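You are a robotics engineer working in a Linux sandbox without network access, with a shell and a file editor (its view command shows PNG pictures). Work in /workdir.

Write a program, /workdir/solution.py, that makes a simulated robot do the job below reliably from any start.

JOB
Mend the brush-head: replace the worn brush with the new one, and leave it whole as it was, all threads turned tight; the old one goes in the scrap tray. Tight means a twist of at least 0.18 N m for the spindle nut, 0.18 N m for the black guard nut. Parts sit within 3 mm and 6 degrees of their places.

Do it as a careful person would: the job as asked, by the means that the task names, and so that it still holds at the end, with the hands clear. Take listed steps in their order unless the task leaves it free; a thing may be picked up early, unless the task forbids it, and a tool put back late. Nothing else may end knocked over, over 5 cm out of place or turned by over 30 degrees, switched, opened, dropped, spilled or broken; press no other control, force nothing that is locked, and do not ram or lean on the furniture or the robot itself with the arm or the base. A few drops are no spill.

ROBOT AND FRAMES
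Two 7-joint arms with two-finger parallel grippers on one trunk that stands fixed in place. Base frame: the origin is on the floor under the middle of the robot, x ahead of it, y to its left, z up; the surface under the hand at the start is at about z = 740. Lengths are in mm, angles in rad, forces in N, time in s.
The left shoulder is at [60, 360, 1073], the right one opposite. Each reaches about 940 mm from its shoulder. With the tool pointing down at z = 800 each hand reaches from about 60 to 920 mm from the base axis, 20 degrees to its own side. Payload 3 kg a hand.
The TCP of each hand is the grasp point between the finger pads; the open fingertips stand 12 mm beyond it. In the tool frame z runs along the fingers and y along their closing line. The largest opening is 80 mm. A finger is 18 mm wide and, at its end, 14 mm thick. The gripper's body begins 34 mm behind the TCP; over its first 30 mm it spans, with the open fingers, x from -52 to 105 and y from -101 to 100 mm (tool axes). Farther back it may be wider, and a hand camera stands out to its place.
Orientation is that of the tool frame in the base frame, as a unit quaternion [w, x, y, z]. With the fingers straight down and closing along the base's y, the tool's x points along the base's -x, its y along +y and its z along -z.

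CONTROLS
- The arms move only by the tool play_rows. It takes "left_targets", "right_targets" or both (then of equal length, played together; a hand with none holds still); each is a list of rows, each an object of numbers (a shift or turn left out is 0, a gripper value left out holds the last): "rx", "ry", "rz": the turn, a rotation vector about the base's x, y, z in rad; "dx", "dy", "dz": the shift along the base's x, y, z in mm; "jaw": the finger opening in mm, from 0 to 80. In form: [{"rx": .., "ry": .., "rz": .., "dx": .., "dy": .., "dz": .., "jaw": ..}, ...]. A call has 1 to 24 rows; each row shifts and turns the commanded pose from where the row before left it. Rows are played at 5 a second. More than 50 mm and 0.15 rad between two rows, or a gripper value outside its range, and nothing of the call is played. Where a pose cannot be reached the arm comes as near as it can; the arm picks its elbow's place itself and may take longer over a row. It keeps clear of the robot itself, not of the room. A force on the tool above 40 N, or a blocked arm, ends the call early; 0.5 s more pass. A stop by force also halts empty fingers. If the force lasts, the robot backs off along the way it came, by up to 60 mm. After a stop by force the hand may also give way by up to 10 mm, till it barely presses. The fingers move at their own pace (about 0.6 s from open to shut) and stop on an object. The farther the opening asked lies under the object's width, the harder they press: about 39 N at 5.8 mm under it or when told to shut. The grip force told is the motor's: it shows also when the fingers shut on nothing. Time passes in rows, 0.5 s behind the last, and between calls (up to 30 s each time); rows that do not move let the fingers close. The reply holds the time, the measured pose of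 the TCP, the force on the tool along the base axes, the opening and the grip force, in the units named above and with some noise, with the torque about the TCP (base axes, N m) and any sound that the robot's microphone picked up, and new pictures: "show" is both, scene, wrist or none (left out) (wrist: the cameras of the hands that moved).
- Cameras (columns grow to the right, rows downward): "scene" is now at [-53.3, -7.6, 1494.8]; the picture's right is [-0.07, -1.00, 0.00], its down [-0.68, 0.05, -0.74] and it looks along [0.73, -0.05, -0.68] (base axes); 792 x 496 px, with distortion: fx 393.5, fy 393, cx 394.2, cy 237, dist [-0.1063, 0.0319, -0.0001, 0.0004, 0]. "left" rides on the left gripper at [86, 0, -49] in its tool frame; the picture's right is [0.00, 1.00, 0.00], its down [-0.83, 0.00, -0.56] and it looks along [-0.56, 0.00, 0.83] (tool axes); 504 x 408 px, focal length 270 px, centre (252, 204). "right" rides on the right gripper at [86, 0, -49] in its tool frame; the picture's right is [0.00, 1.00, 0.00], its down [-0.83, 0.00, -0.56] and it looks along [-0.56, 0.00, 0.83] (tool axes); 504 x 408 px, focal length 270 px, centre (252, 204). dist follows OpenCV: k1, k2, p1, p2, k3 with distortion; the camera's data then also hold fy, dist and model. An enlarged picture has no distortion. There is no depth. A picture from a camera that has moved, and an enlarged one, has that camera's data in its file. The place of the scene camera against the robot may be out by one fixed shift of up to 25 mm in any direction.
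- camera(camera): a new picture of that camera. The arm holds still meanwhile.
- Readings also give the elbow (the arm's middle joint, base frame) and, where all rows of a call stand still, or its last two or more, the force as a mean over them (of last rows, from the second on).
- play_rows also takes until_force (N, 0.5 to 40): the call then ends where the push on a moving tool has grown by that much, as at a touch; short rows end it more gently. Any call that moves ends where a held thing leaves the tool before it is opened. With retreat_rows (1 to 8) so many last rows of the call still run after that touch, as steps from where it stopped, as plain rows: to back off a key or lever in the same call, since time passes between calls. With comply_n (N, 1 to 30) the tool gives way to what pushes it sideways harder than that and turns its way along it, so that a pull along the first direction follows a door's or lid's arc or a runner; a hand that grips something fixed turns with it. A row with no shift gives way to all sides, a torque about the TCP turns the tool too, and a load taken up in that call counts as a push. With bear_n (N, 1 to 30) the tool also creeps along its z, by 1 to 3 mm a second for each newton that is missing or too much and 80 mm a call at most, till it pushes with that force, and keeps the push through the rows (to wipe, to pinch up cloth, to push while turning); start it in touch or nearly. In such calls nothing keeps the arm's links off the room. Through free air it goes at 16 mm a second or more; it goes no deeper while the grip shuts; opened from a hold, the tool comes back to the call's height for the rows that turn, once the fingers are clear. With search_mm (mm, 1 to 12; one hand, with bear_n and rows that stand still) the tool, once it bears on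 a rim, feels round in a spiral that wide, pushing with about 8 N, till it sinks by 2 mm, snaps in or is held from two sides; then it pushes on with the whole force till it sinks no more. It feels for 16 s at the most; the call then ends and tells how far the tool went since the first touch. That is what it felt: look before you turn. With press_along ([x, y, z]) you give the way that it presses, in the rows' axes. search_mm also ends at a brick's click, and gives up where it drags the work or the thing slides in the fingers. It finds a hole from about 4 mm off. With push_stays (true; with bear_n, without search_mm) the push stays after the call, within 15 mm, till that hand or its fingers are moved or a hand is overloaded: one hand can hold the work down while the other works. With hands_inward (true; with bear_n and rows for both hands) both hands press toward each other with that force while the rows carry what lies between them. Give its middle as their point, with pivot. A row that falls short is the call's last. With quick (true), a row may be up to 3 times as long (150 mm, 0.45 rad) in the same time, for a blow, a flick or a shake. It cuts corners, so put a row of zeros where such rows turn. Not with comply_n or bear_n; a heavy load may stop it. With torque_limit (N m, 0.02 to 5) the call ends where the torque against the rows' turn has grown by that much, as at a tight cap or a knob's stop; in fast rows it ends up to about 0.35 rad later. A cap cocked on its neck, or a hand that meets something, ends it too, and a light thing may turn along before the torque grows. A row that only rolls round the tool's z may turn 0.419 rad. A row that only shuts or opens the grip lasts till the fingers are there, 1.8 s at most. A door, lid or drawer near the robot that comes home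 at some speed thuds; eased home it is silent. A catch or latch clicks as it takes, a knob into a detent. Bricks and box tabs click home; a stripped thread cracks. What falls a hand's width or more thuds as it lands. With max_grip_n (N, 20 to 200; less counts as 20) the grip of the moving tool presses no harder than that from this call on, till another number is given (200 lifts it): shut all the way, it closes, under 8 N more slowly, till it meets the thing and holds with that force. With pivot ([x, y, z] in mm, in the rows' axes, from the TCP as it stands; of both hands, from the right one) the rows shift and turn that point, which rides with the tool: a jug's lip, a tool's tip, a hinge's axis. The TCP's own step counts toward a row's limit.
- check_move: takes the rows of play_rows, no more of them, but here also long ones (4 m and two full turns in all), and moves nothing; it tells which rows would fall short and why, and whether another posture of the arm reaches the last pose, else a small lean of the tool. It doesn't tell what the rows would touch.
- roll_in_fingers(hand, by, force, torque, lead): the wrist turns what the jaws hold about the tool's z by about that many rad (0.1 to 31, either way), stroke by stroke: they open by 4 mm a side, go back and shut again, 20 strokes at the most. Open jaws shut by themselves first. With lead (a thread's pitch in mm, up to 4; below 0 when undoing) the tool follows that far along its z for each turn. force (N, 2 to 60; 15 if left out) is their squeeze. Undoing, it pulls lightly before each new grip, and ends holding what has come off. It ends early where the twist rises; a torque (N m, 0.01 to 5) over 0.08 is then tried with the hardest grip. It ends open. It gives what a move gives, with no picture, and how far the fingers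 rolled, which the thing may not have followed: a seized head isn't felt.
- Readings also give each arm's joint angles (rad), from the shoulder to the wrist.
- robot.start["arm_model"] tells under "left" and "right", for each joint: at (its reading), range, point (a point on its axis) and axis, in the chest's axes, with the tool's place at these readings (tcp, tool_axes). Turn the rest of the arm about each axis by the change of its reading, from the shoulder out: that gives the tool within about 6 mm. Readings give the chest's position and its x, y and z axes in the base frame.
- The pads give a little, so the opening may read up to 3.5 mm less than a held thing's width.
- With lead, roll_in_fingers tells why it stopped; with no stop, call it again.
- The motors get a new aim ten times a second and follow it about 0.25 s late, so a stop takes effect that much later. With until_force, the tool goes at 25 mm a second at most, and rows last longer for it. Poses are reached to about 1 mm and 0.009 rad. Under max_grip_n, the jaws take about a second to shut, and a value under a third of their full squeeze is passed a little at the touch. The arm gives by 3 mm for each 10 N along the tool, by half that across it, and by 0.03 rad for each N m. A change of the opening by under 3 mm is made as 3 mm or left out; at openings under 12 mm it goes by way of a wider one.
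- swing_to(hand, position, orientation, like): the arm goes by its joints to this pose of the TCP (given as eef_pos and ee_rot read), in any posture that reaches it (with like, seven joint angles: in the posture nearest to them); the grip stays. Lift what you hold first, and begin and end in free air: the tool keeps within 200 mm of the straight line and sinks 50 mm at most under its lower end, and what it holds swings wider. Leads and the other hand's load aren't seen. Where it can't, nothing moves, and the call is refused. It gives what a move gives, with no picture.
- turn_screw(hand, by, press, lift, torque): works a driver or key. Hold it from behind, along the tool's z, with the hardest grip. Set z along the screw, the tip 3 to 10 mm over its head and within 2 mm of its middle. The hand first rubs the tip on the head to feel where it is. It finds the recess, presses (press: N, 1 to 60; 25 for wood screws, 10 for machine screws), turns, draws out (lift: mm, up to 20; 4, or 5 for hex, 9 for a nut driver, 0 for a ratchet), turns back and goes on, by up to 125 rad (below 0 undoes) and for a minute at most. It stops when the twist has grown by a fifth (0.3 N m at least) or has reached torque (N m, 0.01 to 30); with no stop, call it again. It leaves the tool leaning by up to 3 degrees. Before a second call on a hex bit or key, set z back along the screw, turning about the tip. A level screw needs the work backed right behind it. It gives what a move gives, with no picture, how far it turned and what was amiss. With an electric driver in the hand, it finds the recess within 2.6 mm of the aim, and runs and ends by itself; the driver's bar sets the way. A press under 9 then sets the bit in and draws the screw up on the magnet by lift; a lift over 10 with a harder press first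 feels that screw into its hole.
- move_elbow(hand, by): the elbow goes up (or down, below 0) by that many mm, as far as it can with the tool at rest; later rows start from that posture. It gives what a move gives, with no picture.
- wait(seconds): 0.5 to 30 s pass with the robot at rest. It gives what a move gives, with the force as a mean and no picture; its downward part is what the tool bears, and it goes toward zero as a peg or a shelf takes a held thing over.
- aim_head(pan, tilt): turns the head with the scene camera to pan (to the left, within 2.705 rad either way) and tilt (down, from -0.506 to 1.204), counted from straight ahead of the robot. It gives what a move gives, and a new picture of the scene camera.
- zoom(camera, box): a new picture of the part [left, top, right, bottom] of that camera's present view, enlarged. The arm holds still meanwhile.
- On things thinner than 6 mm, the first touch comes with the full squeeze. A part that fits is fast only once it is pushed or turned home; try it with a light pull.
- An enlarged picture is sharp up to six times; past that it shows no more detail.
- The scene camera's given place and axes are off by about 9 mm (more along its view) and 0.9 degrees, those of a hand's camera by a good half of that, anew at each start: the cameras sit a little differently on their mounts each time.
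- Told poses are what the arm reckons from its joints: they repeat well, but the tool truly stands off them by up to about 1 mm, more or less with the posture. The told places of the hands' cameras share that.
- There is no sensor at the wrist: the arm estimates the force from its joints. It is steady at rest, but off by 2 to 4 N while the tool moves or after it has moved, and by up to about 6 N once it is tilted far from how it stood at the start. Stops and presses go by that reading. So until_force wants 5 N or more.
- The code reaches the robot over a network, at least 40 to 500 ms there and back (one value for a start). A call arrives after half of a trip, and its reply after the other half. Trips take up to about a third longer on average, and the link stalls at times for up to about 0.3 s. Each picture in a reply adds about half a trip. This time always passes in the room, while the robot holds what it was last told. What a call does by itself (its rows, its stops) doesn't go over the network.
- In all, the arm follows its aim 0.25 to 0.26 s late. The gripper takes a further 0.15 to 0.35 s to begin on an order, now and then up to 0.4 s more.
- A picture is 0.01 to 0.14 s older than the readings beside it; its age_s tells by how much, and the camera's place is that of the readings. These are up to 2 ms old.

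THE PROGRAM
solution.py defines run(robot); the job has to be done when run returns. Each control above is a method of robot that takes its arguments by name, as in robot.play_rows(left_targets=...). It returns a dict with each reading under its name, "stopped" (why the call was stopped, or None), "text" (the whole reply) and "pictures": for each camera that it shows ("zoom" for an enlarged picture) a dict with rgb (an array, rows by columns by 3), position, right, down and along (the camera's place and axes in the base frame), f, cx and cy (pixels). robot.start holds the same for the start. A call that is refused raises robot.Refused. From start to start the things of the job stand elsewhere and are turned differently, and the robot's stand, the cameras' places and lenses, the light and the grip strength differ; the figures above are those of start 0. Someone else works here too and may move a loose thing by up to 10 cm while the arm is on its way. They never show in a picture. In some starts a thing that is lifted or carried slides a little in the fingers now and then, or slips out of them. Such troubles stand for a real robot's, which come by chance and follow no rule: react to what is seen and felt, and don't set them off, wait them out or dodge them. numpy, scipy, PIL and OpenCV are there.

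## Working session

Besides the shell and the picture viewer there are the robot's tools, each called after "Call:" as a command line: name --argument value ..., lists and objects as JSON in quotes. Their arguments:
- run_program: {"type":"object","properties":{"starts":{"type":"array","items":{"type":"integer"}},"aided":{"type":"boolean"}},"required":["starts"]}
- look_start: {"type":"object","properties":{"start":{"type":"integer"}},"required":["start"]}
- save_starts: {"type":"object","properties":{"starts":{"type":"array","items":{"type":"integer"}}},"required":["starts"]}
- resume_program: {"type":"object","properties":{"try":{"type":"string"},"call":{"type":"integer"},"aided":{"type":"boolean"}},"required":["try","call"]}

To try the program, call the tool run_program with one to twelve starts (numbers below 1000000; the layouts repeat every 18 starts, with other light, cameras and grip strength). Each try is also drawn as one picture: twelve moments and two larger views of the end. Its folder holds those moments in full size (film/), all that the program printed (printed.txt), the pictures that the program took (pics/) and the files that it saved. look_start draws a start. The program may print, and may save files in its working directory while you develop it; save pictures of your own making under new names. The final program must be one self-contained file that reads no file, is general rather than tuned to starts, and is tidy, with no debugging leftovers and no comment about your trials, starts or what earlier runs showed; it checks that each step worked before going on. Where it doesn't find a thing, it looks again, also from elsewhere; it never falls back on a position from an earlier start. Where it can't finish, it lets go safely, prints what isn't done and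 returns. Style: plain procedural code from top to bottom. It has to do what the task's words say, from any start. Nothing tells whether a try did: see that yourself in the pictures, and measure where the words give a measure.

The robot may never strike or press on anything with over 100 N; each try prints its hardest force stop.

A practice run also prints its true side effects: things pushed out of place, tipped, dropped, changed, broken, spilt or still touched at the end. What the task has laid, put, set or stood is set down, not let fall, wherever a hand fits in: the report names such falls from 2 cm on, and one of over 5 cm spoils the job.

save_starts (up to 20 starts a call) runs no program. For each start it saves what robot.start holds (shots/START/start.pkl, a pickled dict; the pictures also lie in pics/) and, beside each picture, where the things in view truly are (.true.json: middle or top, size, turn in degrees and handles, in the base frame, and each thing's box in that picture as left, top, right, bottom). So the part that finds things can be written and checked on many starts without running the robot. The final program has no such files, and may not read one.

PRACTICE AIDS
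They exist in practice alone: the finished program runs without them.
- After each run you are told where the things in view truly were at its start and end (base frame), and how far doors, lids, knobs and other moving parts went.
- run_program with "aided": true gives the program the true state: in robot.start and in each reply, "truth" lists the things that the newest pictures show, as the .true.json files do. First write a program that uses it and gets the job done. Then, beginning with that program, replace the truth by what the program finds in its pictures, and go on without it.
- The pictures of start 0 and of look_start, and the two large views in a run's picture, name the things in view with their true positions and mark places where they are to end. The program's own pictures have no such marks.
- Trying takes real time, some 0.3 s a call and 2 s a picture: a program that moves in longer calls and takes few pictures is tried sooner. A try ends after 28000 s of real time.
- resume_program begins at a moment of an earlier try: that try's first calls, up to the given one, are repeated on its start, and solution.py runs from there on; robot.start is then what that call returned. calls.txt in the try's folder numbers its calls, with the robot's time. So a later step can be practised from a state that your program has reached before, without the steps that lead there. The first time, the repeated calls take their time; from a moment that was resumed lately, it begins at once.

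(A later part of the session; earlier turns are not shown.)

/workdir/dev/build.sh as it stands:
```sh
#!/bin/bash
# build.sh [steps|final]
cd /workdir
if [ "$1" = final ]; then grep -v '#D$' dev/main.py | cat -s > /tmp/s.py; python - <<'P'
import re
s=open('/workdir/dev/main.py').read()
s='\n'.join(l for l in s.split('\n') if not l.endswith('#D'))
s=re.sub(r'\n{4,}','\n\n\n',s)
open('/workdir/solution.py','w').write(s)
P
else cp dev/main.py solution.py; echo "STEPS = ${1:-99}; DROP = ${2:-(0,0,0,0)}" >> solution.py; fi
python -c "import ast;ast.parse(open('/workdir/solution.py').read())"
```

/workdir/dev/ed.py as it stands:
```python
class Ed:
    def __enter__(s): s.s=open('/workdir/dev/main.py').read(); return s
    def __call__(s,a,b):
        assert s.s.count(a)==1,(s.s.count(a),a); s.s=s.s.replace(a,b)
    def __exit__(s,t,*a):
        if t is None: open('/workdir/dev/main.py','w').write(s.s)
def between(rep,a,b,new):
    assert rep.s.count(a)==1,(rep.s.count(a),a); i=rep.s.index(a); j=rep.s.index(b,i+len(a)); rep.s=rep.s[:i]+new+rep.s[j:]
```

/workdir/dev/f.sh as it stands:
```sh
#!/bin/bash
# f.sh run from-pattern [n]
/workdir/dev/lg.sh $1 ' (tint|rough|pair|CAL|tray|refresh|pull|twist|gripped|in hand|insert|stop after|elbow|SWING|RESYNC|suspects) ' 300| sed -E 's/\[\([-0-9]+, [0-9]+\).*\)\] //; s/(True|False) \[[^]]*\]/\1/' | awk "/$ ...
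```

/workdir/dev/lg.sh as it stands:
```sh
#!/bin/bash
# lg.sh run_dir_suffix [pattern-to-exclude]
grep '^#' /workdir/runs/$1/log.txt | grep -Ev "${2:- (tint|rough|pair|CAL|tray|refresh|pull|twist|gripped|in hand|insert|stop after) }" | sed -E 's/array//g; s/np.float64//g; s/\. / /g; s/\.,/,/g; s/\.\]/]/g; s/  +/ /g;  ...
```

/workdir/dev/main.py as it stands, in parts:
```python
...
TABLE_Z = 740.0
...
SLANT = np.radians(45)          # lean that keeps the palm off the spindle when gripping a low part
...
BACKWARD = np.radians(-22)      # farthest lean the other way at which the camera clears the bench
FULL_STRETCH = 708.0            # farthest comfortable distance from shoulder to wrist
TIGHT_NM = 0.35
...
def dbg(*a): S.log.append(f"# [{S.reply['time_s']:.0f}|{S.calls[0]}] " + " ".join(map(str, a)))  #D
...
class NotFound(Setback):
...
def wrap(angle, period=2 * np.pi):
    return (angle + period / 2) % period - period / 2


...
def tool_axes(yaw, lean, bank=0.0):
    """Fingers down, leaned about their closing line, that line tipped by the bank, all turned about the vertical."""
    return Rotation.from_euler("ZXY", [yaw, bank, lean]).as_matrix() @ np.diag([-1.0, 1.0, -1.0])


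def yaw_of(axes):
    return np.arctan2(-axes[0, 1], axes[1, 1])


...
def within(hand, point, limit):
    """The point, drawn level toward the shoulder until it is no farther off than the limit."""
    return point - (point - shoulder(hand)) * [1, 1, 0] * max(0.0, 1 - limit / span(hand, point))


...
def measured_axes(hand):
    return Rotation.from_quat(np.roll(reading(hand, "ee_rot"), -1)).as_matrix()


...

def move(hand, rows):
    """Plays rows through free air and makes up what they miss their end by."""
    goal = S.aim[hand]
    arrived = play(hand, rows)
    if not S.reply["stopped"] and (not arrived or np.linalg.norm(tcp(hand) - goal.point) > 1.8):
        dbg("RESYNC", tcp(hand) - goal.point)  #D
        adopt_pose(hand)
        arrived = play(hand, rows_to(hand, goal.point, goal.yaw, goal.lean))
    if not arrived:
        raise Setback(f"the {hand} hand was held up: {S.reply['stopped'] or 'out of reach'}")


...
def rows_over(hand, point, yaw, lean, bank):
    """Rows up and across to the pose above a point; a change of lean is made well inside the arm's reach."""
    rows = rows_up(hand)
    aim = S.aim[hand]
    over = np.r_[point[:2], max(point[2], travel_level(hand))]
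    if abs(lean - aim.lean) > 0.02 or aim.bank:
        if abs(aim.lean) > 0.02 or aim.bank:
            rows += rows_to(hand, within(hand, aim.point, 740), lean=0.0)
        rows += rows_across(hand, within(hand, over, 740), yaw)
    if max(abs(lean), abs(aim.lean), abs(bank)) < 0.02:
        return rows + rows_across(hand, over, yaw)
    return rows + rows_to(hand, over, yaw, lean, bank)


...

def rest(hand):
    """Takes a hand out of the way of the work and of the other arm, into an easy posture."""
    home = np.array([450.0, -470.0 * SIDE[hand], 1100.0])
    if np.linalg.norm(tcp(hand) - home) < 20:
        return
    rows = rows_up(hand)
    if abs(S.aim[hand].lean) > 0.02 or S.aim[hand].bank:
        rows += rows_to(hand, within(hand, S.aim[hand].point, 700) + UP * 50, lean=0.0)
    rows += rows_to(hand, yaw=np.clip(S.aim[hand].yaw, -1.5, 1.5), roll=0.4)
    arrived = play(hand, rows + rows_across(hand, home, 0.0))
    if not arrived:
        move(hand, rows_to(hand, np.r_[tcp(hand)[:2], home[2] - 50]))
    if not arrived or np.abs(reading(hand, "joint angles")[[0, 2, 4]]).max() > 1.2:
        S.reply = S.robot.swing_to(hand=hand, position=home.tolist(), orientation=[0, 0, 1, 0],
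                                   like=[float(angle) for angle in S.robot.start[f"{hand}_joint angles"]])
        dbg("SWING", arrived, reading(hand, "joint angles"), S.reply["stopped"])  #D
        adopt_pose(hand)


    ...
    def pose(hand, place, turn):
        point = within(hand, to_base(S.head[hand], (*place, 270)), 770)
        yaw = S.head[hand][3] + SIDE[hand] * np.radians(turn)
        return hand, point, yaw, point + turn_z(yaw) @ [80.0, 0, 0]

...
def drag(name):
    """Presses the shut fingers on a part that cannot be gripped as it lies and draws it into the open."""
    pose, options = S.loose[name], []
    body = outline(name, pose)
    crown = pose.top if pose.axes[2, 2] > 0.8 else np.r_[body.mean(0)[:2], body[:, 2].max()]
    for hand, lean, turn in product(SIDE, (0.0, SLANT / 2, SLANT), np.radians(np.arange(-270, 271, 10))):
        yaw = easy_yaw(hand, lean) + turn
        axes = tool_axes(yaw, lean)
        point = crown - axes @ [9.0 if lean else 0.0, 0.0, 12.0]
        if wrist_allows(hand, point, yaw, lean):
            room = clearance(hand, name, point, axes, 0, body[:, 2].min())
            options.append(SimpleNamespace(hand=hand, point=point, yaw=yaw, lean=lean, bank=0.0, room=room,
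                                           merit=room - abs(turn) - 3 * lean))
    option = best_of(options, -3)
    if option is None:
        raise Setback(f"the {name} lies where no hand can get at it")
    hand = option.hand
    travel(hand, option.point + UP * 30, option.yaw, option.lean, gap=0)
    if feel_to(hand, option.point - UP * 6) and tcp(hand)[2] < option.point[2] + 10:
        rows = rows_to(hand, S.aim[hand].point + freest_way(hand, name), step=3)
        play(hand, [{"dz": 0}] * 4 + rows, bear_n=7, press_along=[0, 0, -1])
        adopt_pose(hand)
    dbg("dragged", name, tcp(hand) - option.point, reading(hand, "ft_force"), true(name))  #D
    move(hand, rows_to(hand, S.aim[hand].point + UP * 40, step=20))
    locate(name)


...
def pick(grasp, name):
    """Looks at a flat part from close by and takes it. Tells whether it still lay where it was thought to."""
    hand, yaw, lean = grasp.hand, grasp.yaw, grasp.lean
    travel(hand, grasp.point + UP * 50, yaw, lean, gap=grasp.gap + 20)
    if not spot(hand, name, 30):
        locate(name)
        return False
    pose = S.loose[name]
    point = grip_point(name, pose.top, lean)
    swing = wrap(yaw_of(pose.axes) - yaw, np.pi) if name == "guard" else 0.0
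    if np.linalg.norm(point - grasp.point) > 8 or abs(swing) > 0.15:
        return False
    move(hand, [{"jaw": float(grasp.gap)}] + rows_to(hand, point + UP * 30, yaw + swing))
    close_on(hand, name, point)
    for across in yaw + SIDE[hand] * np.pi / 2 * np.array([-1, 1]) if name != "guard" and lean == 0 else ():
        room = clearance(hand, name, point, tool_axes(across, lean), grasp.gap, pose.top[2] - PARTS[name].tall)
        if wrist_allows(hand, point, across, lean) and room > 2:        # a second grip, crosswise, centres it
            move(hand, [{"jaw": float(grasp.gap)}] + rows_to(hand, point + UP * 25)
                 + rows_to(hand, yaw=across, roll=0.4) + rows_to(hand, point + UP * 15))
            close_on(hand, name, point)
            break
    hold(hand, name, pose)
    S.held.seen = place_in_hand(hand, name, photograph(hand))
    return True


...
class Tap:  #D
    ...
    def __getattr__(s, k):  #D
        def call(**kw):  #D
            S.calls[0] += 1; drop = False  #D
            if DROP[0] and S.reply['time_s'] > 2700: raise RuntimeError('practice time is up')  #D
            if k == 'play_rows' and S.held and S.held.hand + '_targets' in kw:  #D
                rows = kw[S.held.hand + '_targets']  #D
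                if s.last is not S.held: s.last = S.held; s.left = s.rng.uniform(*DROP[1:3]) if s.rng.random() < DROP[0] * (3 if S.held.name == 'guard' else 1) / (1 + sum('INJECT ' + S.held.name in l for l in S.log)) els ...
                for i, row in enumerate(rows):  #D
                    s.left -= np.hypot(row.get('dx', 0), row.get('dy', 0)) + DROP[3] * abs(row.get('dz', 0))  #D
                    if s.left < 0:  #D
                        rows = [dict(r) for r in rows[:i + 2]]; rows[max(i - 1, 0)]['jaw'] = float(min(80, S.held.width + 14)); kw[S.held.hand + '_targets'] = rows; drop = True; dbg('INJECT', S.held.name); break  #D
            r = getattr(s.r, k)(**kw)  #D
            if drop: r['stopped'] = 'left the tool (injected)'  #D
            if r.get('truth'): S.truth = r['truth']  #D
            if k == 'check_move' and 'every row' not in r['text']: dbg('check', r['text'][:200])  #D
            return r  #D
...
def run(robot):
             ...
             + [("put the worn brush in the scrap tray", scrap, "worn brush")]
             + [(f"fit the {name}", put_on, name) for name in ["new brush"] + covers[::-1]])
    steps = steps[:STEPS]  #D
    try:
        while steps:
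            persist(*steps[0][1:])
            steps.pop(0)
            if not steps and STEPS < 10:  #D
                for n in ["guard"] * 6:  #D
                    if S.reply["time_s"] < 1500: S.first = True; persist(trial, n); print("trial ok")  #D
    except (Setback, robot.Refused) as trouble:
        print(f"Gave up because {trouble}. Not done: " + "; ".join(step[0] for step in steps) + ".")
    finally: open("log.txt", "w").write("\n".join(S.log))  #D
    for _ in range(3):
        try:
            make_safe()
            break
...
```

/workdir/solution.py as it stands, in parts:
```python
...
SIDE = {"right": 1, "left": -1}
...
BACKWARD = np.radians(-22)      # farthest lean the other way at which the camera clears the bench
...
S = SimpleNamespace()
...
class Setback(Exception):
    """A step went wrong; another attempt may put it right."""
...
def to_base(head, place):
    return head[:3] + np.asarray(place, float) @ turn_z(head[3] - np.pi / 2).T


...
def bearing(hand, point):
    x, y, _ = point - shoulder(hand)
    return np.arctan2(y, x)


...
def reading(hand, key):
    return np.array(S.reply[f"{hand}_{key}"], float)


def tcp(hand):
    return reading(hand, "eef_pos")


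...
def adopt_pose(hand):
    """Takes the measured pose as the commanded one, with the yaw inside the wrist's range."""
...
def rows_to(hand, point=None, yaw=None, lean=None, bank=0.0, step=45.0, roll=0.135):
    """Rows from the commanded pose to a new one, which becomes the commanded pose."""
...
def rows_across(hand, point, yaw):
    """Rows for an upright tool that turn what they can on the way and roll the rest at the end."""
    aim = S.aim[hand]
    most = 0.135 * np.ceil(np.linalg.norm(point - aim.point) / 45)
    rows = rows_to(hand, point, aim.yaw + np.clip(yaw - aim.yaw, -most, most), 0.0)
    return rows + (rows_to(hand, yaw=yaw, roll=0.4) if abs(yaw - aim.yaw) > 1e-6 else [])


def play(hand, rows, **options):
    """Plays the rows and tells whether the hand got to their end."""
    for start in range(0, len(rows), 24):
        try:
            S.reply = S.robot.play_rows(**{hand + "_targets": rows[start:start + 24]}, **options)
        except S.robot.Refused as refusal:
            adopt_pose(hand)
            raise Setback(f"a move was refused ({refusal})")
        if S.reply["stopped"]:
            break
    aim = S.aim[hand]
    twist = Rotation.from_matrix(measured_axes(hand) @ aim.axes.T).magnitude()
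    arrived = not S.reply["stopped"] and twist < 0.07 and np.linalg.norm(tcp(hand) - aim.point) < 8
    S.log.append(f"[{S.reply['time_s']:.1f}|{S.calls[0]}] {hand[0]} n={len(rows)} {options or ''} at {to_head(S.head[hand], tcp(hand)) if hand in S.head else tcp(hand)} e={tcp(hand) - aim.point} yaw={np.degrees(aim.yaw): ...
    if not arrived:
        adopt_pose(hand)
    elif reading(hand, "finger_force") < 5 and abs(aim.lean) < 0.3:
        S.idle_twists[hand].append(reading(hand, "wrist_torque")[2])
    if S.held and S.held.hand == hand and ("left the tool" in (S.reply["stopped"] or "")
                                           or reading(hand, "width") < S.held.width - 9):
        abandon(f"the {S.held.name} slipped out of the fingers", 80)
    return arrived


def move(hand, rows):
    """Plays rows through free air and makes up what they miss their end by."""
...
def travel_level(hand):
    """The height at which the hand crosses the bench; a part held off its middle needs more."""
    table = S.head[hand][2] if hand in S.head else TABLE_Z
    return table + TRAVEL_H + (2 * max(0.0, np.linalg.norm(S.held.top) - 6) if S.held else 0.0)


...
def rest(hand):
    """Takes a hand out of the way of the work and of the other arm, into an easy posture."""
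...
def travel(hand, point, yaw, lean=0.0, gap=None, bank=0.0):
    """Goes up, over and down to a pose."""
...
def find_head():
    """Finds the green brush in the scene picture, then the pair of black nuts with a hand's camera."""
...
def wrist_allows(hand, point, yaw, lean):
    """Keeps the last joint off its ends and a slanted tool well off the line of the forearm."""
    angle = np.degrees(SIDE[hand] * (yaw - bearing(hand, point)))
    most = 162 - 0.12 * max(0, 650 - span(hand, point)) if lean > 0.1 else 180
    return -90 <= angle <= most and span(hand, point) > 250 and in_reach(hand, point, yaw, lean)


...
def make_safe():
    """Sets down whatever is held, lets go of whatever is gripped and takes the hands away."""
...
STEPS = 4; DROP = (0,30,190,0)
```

```bash
cd /workdir; sed -i 's/point = crown - axes @ \[9.0 if lean else 0.0, 0.0, 12.0\]/point = crown - axes @ [-9.0 if lean else 0.0, 0.0, 12.0]/' dev/main.py; sed -n 280,293p runs/026_start324/log.txt | sed -E 's/ e=\[[^]]*\]//; s/eR=\[[^]]*\] //; s/\[\([-0-9]+, [0-9]+\).*\)\] //' | cut -c1-220; echo; grep -h 'lean=9[0-9]\|lean=8[0-9]\|lean=6[0-9]\|lean=7[0-9]' runs/02[1-6]_*/log.txt | grep until_force | sed -E 's/ e=\[[^]]*\]//; s/eR=\[[^]]*\] //; s/F=.*q=/q=/; s/n=.*at/at/' | cut -c1-150 | head -40; grep -l 'leant on' runs/02*/log.txt
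```

```text
# [548|271] best of 19 0 left [ -49.15 -134.04   31.81] [-85. -22.  -1.] room 8.0 merit -1.7
[549.7|272] l n=1  at [-494.72 -234.71  359.01] yaw=0 lean=0 F=[1.2 0.2 0. ] Tz=0.18 w=79.7 g=0.1 q=[-0.87 -0.53  0.53  2.45  0.28  1.18 -0.52]  
# [551|273] elbow [-0.87 -0.53  0.53  2.45  0.28  1.18 -0.52] [-0.7  -0.49  0.38  2.45  0.19  1.16 -0.44] None
[555.5|274] l n=16  at [ -50.25 -132.89  209.11] yaw=-85 lean=-22 F=[ 1.6  0.1 -2.3] Tz=0.05 w=65.6 g=0.0 q=[-0.47  0.36  1.06  2.26  0.03  0.48 -0.99]  
[557.3|275] l n=5  at [ -49.87 -132.57   61.11] yaw=-85 lean=-22 F=[ 0.7  0.3 -0.7] Tz=0.19 w=65.6 g=0.0 q=[-0.13  0.67  0.66  2.23 -0.2   0.19 -0.91]  
[560.4|276] l n=12 {'until_force': 6} at [ -49.95 -132.87   31.71] yaw=-85 lean=-22 F=[ 0.7  0.6 -2. ] Tz=0.04 w=65.6 g=0.0 q=[-0.08  0.73  0.6   2.21 -0.23  0.14 -0.91]  
[562.4|277] l n=1 {'max_grip_n': 40} at [ -49.85 -132.97   31.51] yaw=-85 lean=-22 F=[ 0.7  0.  -1.7] Tz=0.05 w=47.8 g=38.1 q=[-0.08  0.73  0.6   2.21 -0.23  0.14 -0.91]  
# [562|277] rescue guard 47.8 48 [ 1.1   0.64 -0.3 ] T[532. -21. 759.]y-86t180
[563.8|278] l n=3 {'until_force': 10} at [ -50.35 -133.     46.21] yaw=-85 lean=-22 F=[ 1.4 -0.4 -4. ] Tz=0.08 w=47.8 g=37.9 q=[-0.11  0.7   0.63  2.22 -0.22  0.17 -0.91]  
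# [564|279] best of 42 0 left [-181.91 -133.62  134.96] [-163.   90.    0.] room 8.0 merit 7.3
[572.8|281] l n=33  at [-182.87 -132.31  281.61] yaw=-163 lean=90 F=[ 1.1 -5.5 -1.3] Tz=0.76 w=47.8 g=38.4 q=[-0.93 -1.65  1.7   2.72  0.06 -0.22 -1.48]  
[575.9|282] l n=4  at [-183.15 -132.83  173.91] yaw=-163 lean=90 F=[ 1.2 -3.5 -0.9] Tz=0.57 w=47.8 g=38.1 q=[-1.17 -1.57  2.19  2.31  1.69 -0.46 -2.85]  
# [576|282] RESYNC [ 0.85  1.19 -1.05]
[576.9|283] l n=1  at [-181.15 -132.72  175.51] yaw=-163 lean=90 F=[ 0.9 -3.6 -1.7] Tz=0.6 w=47.8 g=37.7 q=[-1.17 -1.56  2.18  2.31  1.69 -0.47 -2.86]  

[864.0|414] l at [-180.35 -108.76   77.95] yaw=-163 lean=90 q=[ 0.68  0.66  0.03  2.34 -2.14  1.51 -0.13] stopped in row 19 (left hand): the force on 
[1359.3|761] r at [ 186.21 -128.77   25.2 ] yaw=167 lean=62 q=[-0.12  0.76  0.65  2.27 -2.36  1.19 -0.52] stopped in row 19 (right hand): the force on
[1401.8|783] r at [ 188.24 -126.2    25.1 ] yaw=167 lean=62 q=[-0.17  0.79  0.69  2.27 -2.39  1.22 -0.55] stopped in row 10 (right hand): the force on
[381.8|202] r at [ 176.99 -149.59  169.29] yaw=172 lean=90 q=[-1.23 -1.72  2.07  2.32  1.06 -0.43 -2.21] stopped in row 19 (right hand): the arm was b
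[624.0|314] l at [-184.51 -107.72   77.13] yaw=-174 lean=90 q=[ 0.58  0.64  0.16  2.43 -2.33  1.59 -0.12] stopped in row 20 (left hand): the force on 
[316.6|175] l at [-188.09 -125.55   24.93] yaw=-167 lean=62 q=[ 0.4   0.59  0.05  2.29 -2.34  0.91 -0.24] stopped in row 9 (left hand): the force on t
[317.8|176] l at [-188.18 -125.66   24.93] yaw=-167 lean=62 q=[ 0.4   0.59  0.05  2.29 -2.34  0.9  -0.23] stopped in row 3 (left hand): the force on t
[381.1|203] l at [-181.43 -133.74  134.76] yaw=-167 lean=90 q=[ 0.26  0.48  0.32  2.48 -2.38  1.54 -0.24] stopped in row 18 (left hand): the force on 
[1198.3|592] l at [-182.36 -134.41  134.48] yaw=-153 lean=90 q=[-1.82 -0.62  2.42  2.45 -1.93  1.14 -0.03] stopped in row 18 (left hand): the force on
[2024.8|1042] l at [-186.57 -127.37   25.18] yaw=-153 lean=62 q=[ 0.77  0.62 -0.35  2.31 -2.1   0.78 -0.12] stopped in row 9 (left hand): the force on
[381.5|175] r at [ 187.2  -128.13   24.8 ] yaw=153 lean=62 q=[-1.19 -1.52  2.04  2.61 -0.47 -0.3  -0.8 ] stopped in row 19 (right hand): the force on 
[431.1|197] r at [ 188.94 -124.48   25.2 ] yaw=153 lean=62 q=[-1.24 -1.46  2.15  2.63 -0.01 -0.3  -1.22] stopped in row 9 (right hand): the force on t
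[355.2|181] r at [ 182.61 -134.21   29.26] yaw=157 lean=62 q=[-1.9  -0.66  2.48  2.42 -2.04  0.66  0.04] stopped in row 17 (right hand): the force on 
[401.6|203] r at [ 187.66 -127.53   25.86] yaw=157 lean=62 q=[-1.9  -0.69  2.48  2.4  -2.05  0.65  0.05] stopped in row 9 (right hand): the force on t
[402.9|204] r at [ 187.43 -127.04   25.86] yaw=157 lean=62 q=[-1.9  -0.69  2.47  2.4  -2.05  0.65  0.05] stopped in row 2 (right hand): the force on t
[655.9|329] l at [-245.71 -127.97   28.96] yaw=-153 lean=62 q=[ 0.29  0.56  0.2   2.39 -2.1   1.06 -0.26] stopped in row 18 (left hand): the force on 
[702.1|351] l at [-187.95 -125.68   25.56] yaw=-163 lean=62 q=[ 0.26  0.6   0.3   2.35 -2.21  1.07 -0.31] stopped in row 9 (left hand): the force on t
[411.6|236] l at [-183.07 -148.16  170.93] yaw=-179 lean=90 q=[-1.18 -1.72  2.05  2.42  0.77 -0.56 -1.93] stopped in row 18 (left hand): the force on 
[770.1|435] r at [ 181.72 -110.79   78.05] yaw=151 lean=90 q=[ 0.3   0.63  0.21  2.47 -2.17  1.65 -0.11] stopped in row 18 (right hand): the force on 
[971.3|542] l at [-184.57 -111.82   72.23] yaw=-179 lean=90 q=[ 0.13  0.8   0.47  2.24 -2.69  1.58 -0.36] stopped in row 18 (left hand): the held thin
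[359.1|200] l at [-187.11 -128.62   27.61] yaw=-166 lean=62 q=[ 0.34  0.62  0.13  2.23 -2.29  0.91 -0.3 ] stopped in row 18 (left hand): the force on 
[401.6|222] l at [-187.89 -125.89   25.51] yaw=-166 lean=62 q=[ 0.24  0.64  0.22  2.23 -2.31  0.96 -0.34] stopped in row 9 (left hand): the force on t
[402.8|223] l at [-187.89 -125.89   25.51] yaw=-166 lean=62 q=[ 0.24  0.64  0.22  2.23 -2.31  0.97 -0.34] stopped in row 3 (left hand): the force on t
[579.0|284] l at [-181.64 -132.95  161.21] yaw=-163 lean=90 q=[-1.19 -1.57  2.21  2.28  1.71 -0.49 -2.86] stopped in row 7 (left hand): the arm was bl
[580.5|285] l at [-182.63 -133.1   161.61] yaw=-163 lean=90 q=[-1.19 -1.57  2.21  2.28  1.72 -0.49 -2.86] stopped in row 3 (left hand): the arm was bl
[456.1|221] r at [ 181.02 -133.23  133.12] yaw=174 lean=90 q=[-0.26  0.69  0.61  2.27 -2.82  1.44 -0.44] stopped in row 19 (right hand): the force on 
[1157.0|543] l at [-190.03 -135.89  133.57] yaw=-166 lean=90 q=[ 0.04  0.57  0.54  2.44 -2.43  1.62 -0.34] stopped in row 18 (left hand): the force on
runs/021_start12/log.txt
runs/026_start324/log.txt
```

```bash
cd /workdir/dev; cat > /tmp/e1.py <<'E'
from ed import *
with Ed() as rep:
    rep('''    if not arrived:
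        move(hand, rows_to(hand, np.r_[tcp(hand)[:2], home[2] - 50]))
''','''    if not arrived:
        play(hand, rows_to(hand, np.r_[tcp(hand)[:2], home[2] - 50]))
        if tcp(hand)[2] < travel_level(hand) - 10:
            raise Setback(f"the {hand} hand cannot rise")
''')
E
PYTHONPATH=. python /tmp/e1.py; cd ..; dev/build.sh 4; cat >> solution.py <<'E'
def prepare(name):
    make_safe(); find_head()
    rng = np.random.default_rng(int(S.head['right'][0]*100))
    for k in range(5):
        hand = ['left','right'][k%2]; side = SIDE[hand]
        h = [358, 358, 260, 210, 358][k]; lean = np.radians(62 if h == 210 else 90)
        p0 = to_base(S.head[hand], (side*rng.uniform(0,60), rng.uniform(-280,-200), 90)); y0 = S.head[hand][3] + side*np.radians(rng.uniform(70,110))
        over = to_base(S.head[hand], (side*185, -130, h))
        yaw = next(y for y in S.head[hand][3] + side*np.radians(np.arange(180, 90, -10)) if wrist_allows(hand, over, y, lean))
        for variant in 'abc':
            try:
                travel(hand, p0, y0, BACKWARD)
                aside = side*0.7*(variant == 'b')
                move(hand, rows_to(hand, np.r_[p0[:2], over[2]]) + rows_to(hand, lean=0.0) + rows_across(hand, over, yaw - aside))
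                q0 = reading(hand, 'joint angles')
                if variant == 'c': S.reply = S.robot.move_elbow(hand=hand, by=150)
                ok = play(hand, rows_to(hand, over, yaw - aside, lean) + rows_to(hand, over, yaw, lean))
                print(k, variant, h, round(np.degrees(side*(yaw-bearing(hand, over)))), q0[:3], ok, reading(hand, 'joint angles'))
                if reading(hand, 'joint angles')[5] < 0.1:
                    try:
                        S.reply = S.robot.swing_to(hand=hand, position=(tcp(hand)).tolist(), orientation=list(reading(hand,'ee_rot')), like=[.3,.6,.2,2.4,-2.3,1.3,-.2]); adopt_pose(hand)
                        print('  swing', reading(hand, 'joint angles'), S.reply['stopped'])
                    except S.robot.Refused as e: print('  refused', e)
                rest(hand)
            except (Setback, S.robot.Refused) as e:
                print(k, variant, e); rest(hand)
    raise SystemExit
E
```

```text
(no output)
```

Call:
run_program --starts '[324,325]' --aided true

```text
start 324: the program ran to its end; ended at 321 s after 103 calls; force stops 0; side effects: none; picture: runs/027_start324/film.png
truly, at the start (base frame, mm): new brush middle [684.0, 192.0, 766.0], turned 155.0 degrees; green brush middle [659.0, -37.0, 840.0], turned -93.0 degrees; steel flange middle [659.0, -37.0, 859.0], turned -93.0 degrees; brush guard middle [659.0, -37.0, 891.0], turned -93.0 degrees; spindle nut middle [659.0, -37.0, 872.0], turned -93.0 degrees; black guard nut middle [663.0, 41.0, 897.0], turned -93.0 degrees; black guard nut middle [654.0, -114.0, 897.0], turned -93.0 degrees; worn brush middle [659.0, -37.0, 800.0], turned -93.0 degrees; scrap tray top [718.0, -320.0, 756.0], turned -93.0 degrees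; scrap tray middle [718.0, -320.0, 764.0], turned -93.0 degrees; brush-head leaflet middle [932.0, 188.0, 873.0], turned -93.0 degrees; polisher gearbox middle [659.0, -37.0, 826.0], turned -93.0 degrees; polisher kit board middle [664.0, -37.0, 751.0], turned -93.0 degrees
truly, at the end (base frame, mm): new brush middle [684.0, 192.0, 766.0], turned 155.0 degrees; green brush middle [659.0, -37.0, 840.0], turned -93.0 degrees; steel flange middle [659.0, -37.0, 859.0], turned -93.0 degrees; brush guard middle [659.0, -37.0, 891.0], turned -93.0 degrees; black guard nut middle [663.0, 41.0, 897.0], turned -93.0 degrees; black guard nut middle [654.0, -114.0, 897.0], turned -93.0 degrees; worn brush middle [659.0, -37.0, 800.0], turned -93.0 degrees; scrap tray top [718.0, -320.0, 756.0], turned -93.0 degrees
0 a 358 140 [ 0.36 -0.12  0.04] True [ 0.03 -0.25  0.63  2.6  -2.    1.05 -0.58]
0 b 358 140 [ 0.25 -0.12  0.15] True [ 0.3  -0.22  0.36  2.6  -2.02  1.12 -0.61]
0 c 358 140 [ 0.41 -0.12 -0.01] True [ 0.12 -0.24  0.54  2.6  -2.01  1.07 -0.59]
1 a 358 138 [ 0.45 -0.24 -0.12] True [-0.05 -0.4   0.66  2.7  -1.89  1.02 -0.59]
1 b 358 138 [ 0.35 -0.24 -0.03] True [ 0.33 -0.33  0.31  2.71 -1.93  1.16 -0.64]
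1 c 358 138 [ 0.6  -0.25 -0.27] True [ 0.21 -0.34  0.42  2.71 -1.92  1.11 -0.63]
2 a 260 140 [ 0.31 -0.02  0.09] True [ 0.26  0.05  0.45  2.62 -2.11  1.33 -0.41]
2 b 260 140 [ 0.27 -0.02  0.13] True [ 0.48  0.05  0.23  2.62 -2.1   1.33 -0.4 ]
2 c 260 140 [ 0.49 -0.01 -0.08] True [ 0.45  0.05  0.26  2.61 -2.09  1.33 -0.42]
3 a 210 138 [ 0.4  -0.04 -0.09] True [ 0.3  -0.07  0.2   2.65 -1.85  0.8  -0.61]
3 b 210 138 [ 0.37 -0.04 -0.05] True [ 0.43 -0.07  0.07  2.65 -1.86  0.81 -0.61]
3 c 210 138 [ 0.48 -0.04 -0.16] True [ 0.38 -0.07  0.12  2.65 -1.86  0.81 -0.61]
4 a 358 140 [ 0.52 -0.12 -0.11] True [ 0.21 -0.23  0.45  2.6  -2.    1.09 -0.61]
4 b 358 140 [ 0.39 -0.11  0.02] True [ 0.43 -0.21  0.24  2.6  -2.02  1.14 -0.62]
4 c 358 140 [ 0.62 -0.13 -0.21] True [ 0.36 -0.22  0.31  2.61 -2.03  1.12 -0.61]

start 325: the program ran to its end; ended at 320 s after 105 calls; force stops 0; side effects: none; picture: runs/027_start325/film.png
truly, at the start (base frame, mm): new brush middle [756.0, 250.0, 766.0], turned -7.0 degrees; green brush middle [762.0, 11.0, 840.0], turned -76.0 degrees; steel flange middle [762.0, 11.0, 859.0], turned -76.0 degrees; brush guard middle [762.0, 11.0, 891.0], turned -76.0 degrees; spindle nut middle [762.0, 11.0, 872.0], turned -76.0 degrees; black guard nut middle [743.0, 87.0, 897.0], turned -76.0 degrees; black guard nut middle [780.0, -65.0, 897.0], turned -76.0 degrees; worn brush middle [762.0, 11.0, 800.0], turned -76.0 degrees; scrap tray top [901.0, -243.0, 756.0], turned -76.0 degrees
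truly, at the end (base frame, mm): new brush middle [756.0, 250.0, 766.0], turned -7.0 degrees; green brush middle [762.0, 11.0, 840.0], turned -76.0 degrees; steel flange middle [762.0, 11.0, 859.0], turned -76.0 degrees; brush guard middle [762.0, 11.0, 891.0], turned -76.0 degrees; spindle nut middle [762.0, 11.0, 872.0], turned -76.0 degrees; black guard nut middle [743.0, 87.0, 897.0], turned -76.0 degrees; black guard nut middle [780.0, -65.0, 897.0], turned -76.0 degrees; worn brush middle [762.0, 11.0, 800.0], turned -76.0 degrees; scrap tray top [901.0, -243.0, 756.0], turned -76.0 degrees
0 a 358 145 [-0.17  0.06  0.55] True [-0.53 -0.18  1.07  2.45 -2.13  0.95 -0.53]
0 b 358 145 [-0.47  0.07  0.85] True [-0.24 -0.12  0.79  2.46 -2.15  1.   -0.57]
0 c 358 145 [-0.34  0.07  0.72] True [-1.2  -1.67  1.35  2.54 -0.63 -0.42 -1.03]
  swing [ 0.37 -0.09  0.19  2.46 -2.17  1.05 -0.61] None
1 a 358 160 [0.04 0.27 0.24] True [ 0.17  0.05  0.17  2.27 -2.53  0.86 -0.44]
1 b 358 160 [0.06 0.28 0.21] True [ 0.31  0.05  0.02  2.27 -2.53  0.85 -0.43]
1 c 358 160 [0.09 0.28 0.18] True [ 0.23  0.06  0.11  2.27 -2.54  0.85 -0.42]
2 a 260 145 [0.21 0.14 0.16] True [ 0.41  0.14  0.18  2.48 -2.25  1.24 -0.42]
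2 b 260 145 [0.17 0.14 0.2 ] True [ 0.52  0.14  0.07  2.48 -2.24  1.23 -0.41]
2 c 260 145 [0.2  0.14 0.17] True [ 0.4   0.14  0.19  2.47 -2.25  1.24 -0.42]
3 a 210 160 [0.05 0.41 0.22] True [ 0.74  0.34 -0.49  2.09 -2.39  0.36 -0.4 ]
3 b 210 160 [0.2  0.41 0.05] True [ 0.66  0.33 -0.41  2.09 -2.37  0.37 -0.44]
3 c 210 160 [0.08 0.41 0.18] True [ 0.8   0.36 -0.56  2.09 -2.4   0.35 -0.36]
4 a 358 145 [0.06 0.05 0.31] True [-0.09 -0.11  0.64  2.46 -2.16  1.02 -0.57]
4 b 358 145 [-0.14  0.06  0.52] True [ 0.01 -0.1   0.55  2.46 -2.17  1.03 -0.57]
4 c 358 145 [-0.14  0.06  0.51] True [-0.54 -0.18  1.08  2.45 -2.13  0.96 -0.53]
```

```bash
cd /workdir; ls runs/026_start322 | grep -v '^fit' | head; for s in 320 321 322 323 324 325; do echo "$s: inj $(grep -c INJECT runs/026_start$s/log.txt) flips $(grep -c 'set down guard.*t[3-9][0-9]' runs/026_start$s/log.txt)"; done; for s in 322; do dev/f.sh 026_start$s '===== trial' 60 | grep -v 'best of\|spot\|=====' | cut -c1-120; done
```

```text
calls.txt
film
film.png
log.txt
pics
printed.txt
solution.py
320: inj 2 flips 0
321: inj 6 flips 0
322: inj 6 flips 0
323: inj 3 flips 0
324: inj 2 flips 1
325: inj 6 flips 2
[325|188] INJECT guard
[329|189] SETBACK the guard slipped out of the fingers
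[373|212] FIT guard 0.66 [1.3 -110.3 14.4] tilt 0.0 True T[596 -17 759]y-96t0 (+1)
[396|218] rescue guard 47.8 48 [1.26 0.51 0.27] T[596 -17 759]y-96t0
[410|225] set down guard [1.3 0.51 -1.04] T[429 2 747]y-96t0
[440|245] INJECT guard
[443|246] SETBACK the guard slipped out of the fingers
[472|266] FIT guard 0.6 [-2.8 -190 2.3] tilt 1.0 True T[517 -5 747]y-96t0 (+1)
[494|272] SETBACK something is in the way of the guard
[523|291] FIT guard 0.58 [-2.4 -190 2.2] tilt 1.0 True T[517 -5 747]y-96t0 (+1)
[545|297] SETBACK something is in the way of the guard
[578|318] FIT guard 0.62 [-2.5 -190.3 2.5] tilt 0.0 True T[517 -5 747]y-96t0 (+1)
[606|325] dragged guard [-31.98 3.27 0.37] [2.5 -0.7 7.2] T[486 -1 747]y-94t0
[633|345] FIT guard 0.63 [-2.9 -222.6 1.9] tilt 1.0 True T[485 -1 747]y-94t0 (+1)
[651|350] rescue guard 47.8 48 [-0.52 0.26 0.17] T[485 -1 747]y-94t0
[660|355] set down guard [-0.62 0.6 0.27] T[427 3 747]y-96t0
[677|369] INJECT guard
[681|370] SETBACK the guard slipped out of the fingers
[728|394] FIT guard 0.61 [-3.2 -137.2 13.8] tilt 1.0 True T[570 -10 759]y-96t0 (+1)
[752|400] rescue guard 47.8 48 [0.2 0.28 0.17] T[569 -10 759]y-96t0
[762|405] set down guard [0.2 0.79 -1.14] T[427 2 747]y-96t0
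[790|425] INJECT guard
[793|426] SETBACK the guard slipped out of the fingers
[833|447] FIT guard 0.63 [0.3 -162.1 9.6] tilt 16.0 True T[544 -11 754]y-97t16 (+1)
[855|454] rescue guard 47.6 48 [-1.86 0.27 7.01] T[544 -11 754]y-97t16
[867|461] SETBACK the guard slipped out of the fingers
[910|485] FIT guard 0.6 [2.5 -280 3.6] tilt 0.0 True T[427 1 747]y-96t0 (+1)
```

```bash
cd /workdir/dev; cat > /tmp/e1.py <<'E'
from ed import *
with Ed() as rep:
    rep('''FULL_STRETCH = 708.0 ''','''FLAT_POSTURE = (0.3, 0.6, 0.2, 2.4, -2.3, 1.3, -0.2)    # joint angles with the tool level and the elbow up
FULL_STRETCH = 708.0 ''')
    rep('''    """Rows up and across to the pose above a point; a change of lean is made well inside the arm's reach."""
''','''    """Rows up and across to the pose above a point.

    A change of lean is made well inside the arm's reach, a large one well off the line of the forearm too.
    """
''')
    rep('''        rows += rows_across(hand, within(hand, over, 740), yaw)
''','''        if lean > SLANT + 0.1:
            rows += rows_across(hand, within(hand, over, 740), yaw - 0.7 * SIDE[hand]) + rows_to(hand, lean=lean)
        else:
            rows += rows_across(hand, within(hand, over, 740), yaw)
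''')
    rep('''def rest(hand):
''','''def swing(hand, point, axes, posture):
    """Goes by the joints to a pose in free air, in the posture nearest to the given one."""
    S.reply = S.robot.swing_to(hand=hand, position=point.tolist(), like=[float(angle) for angle in posture],
                               orientation=np.roll(Rotation.from_matrix(axes).as_quat(), 1).tolist())
    dbg("SWING", reading(hand, "joint angles"), S.reply["stopped"])  #D
    adopt_pose(hand)


def rest(hand):
''')
    rep('''        S.reply = S.robot.swing_to(hand=hand, position=home.tolist(), orientation=[0, 0, 1, 0],
                                   like=[float(angle) for angle in S.robot.start[f"{hand}_joint angles"]])
        dbg("SWING", arrived, reading(hand, "joint angles"), S.reply["stopped"])  #D
        adopt_pose(hand)
''','''        swing(hand, home, tool_axes(0.0, 0.0), S.robot.start[f"{hand}_joint angles"])
''')
    rep('''    move(hand, rows)
    if S.aim[hand].point[2] - point[2] > 2:
        move(hand, rows_to(hand, point, step=35))
''','''    move(hand, rows)
    if lean > 1.3 and reading(hand, "joint angles")[5] < 0:     # with the wrist bent back the forearm would sink
        move(hand, rows_to(hand, np.r_[point[:2], TABLE_Z + 380]))
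        swing(hand, tcp(hand), measured_axes(hand), FLAT_POSTURE)
    if S.aim[hand].point[2] - point[2] > 2:
        move(hand, rows_to(hand, point, step=35))
''')
    rep('''    swing = wrap(yaw_of(pose.axes) - yaw, np.pi) if name == "guard" else 0.0
    if np.linalg.norm(point - grasp.point) > 8 or abs(swing) > 0.15:
''','''    turn = wrap(yaw_of(pose.axes) - yaw, np.pi) if name == "guard" else 0.0
    if np.linalg.norm(point - grasp.point) > 8 or abs(turn) > 0.15:
''')
    rep('yaw + swing))','yaw + turn))')
    rep('''if DROP[0] and S.reply['time_s'] > 2700:''','''if DROP[2] and S.reply['time_s'] > (2700 if STEPS > 20 else 1900):''')
    rep('''for n in ["guard"] * 6:''','''for n in TRIALS:''')
E
PYTHONPATH=. python /tmp/e1.py; cd ..; dev/build.sh 4 '(0,30,150,0)'; echo 'TRIALS = ["guard"] * 7' >> solution.py; cp dev/main.py dev/main_v2d.py
```

```text
(no output)
```

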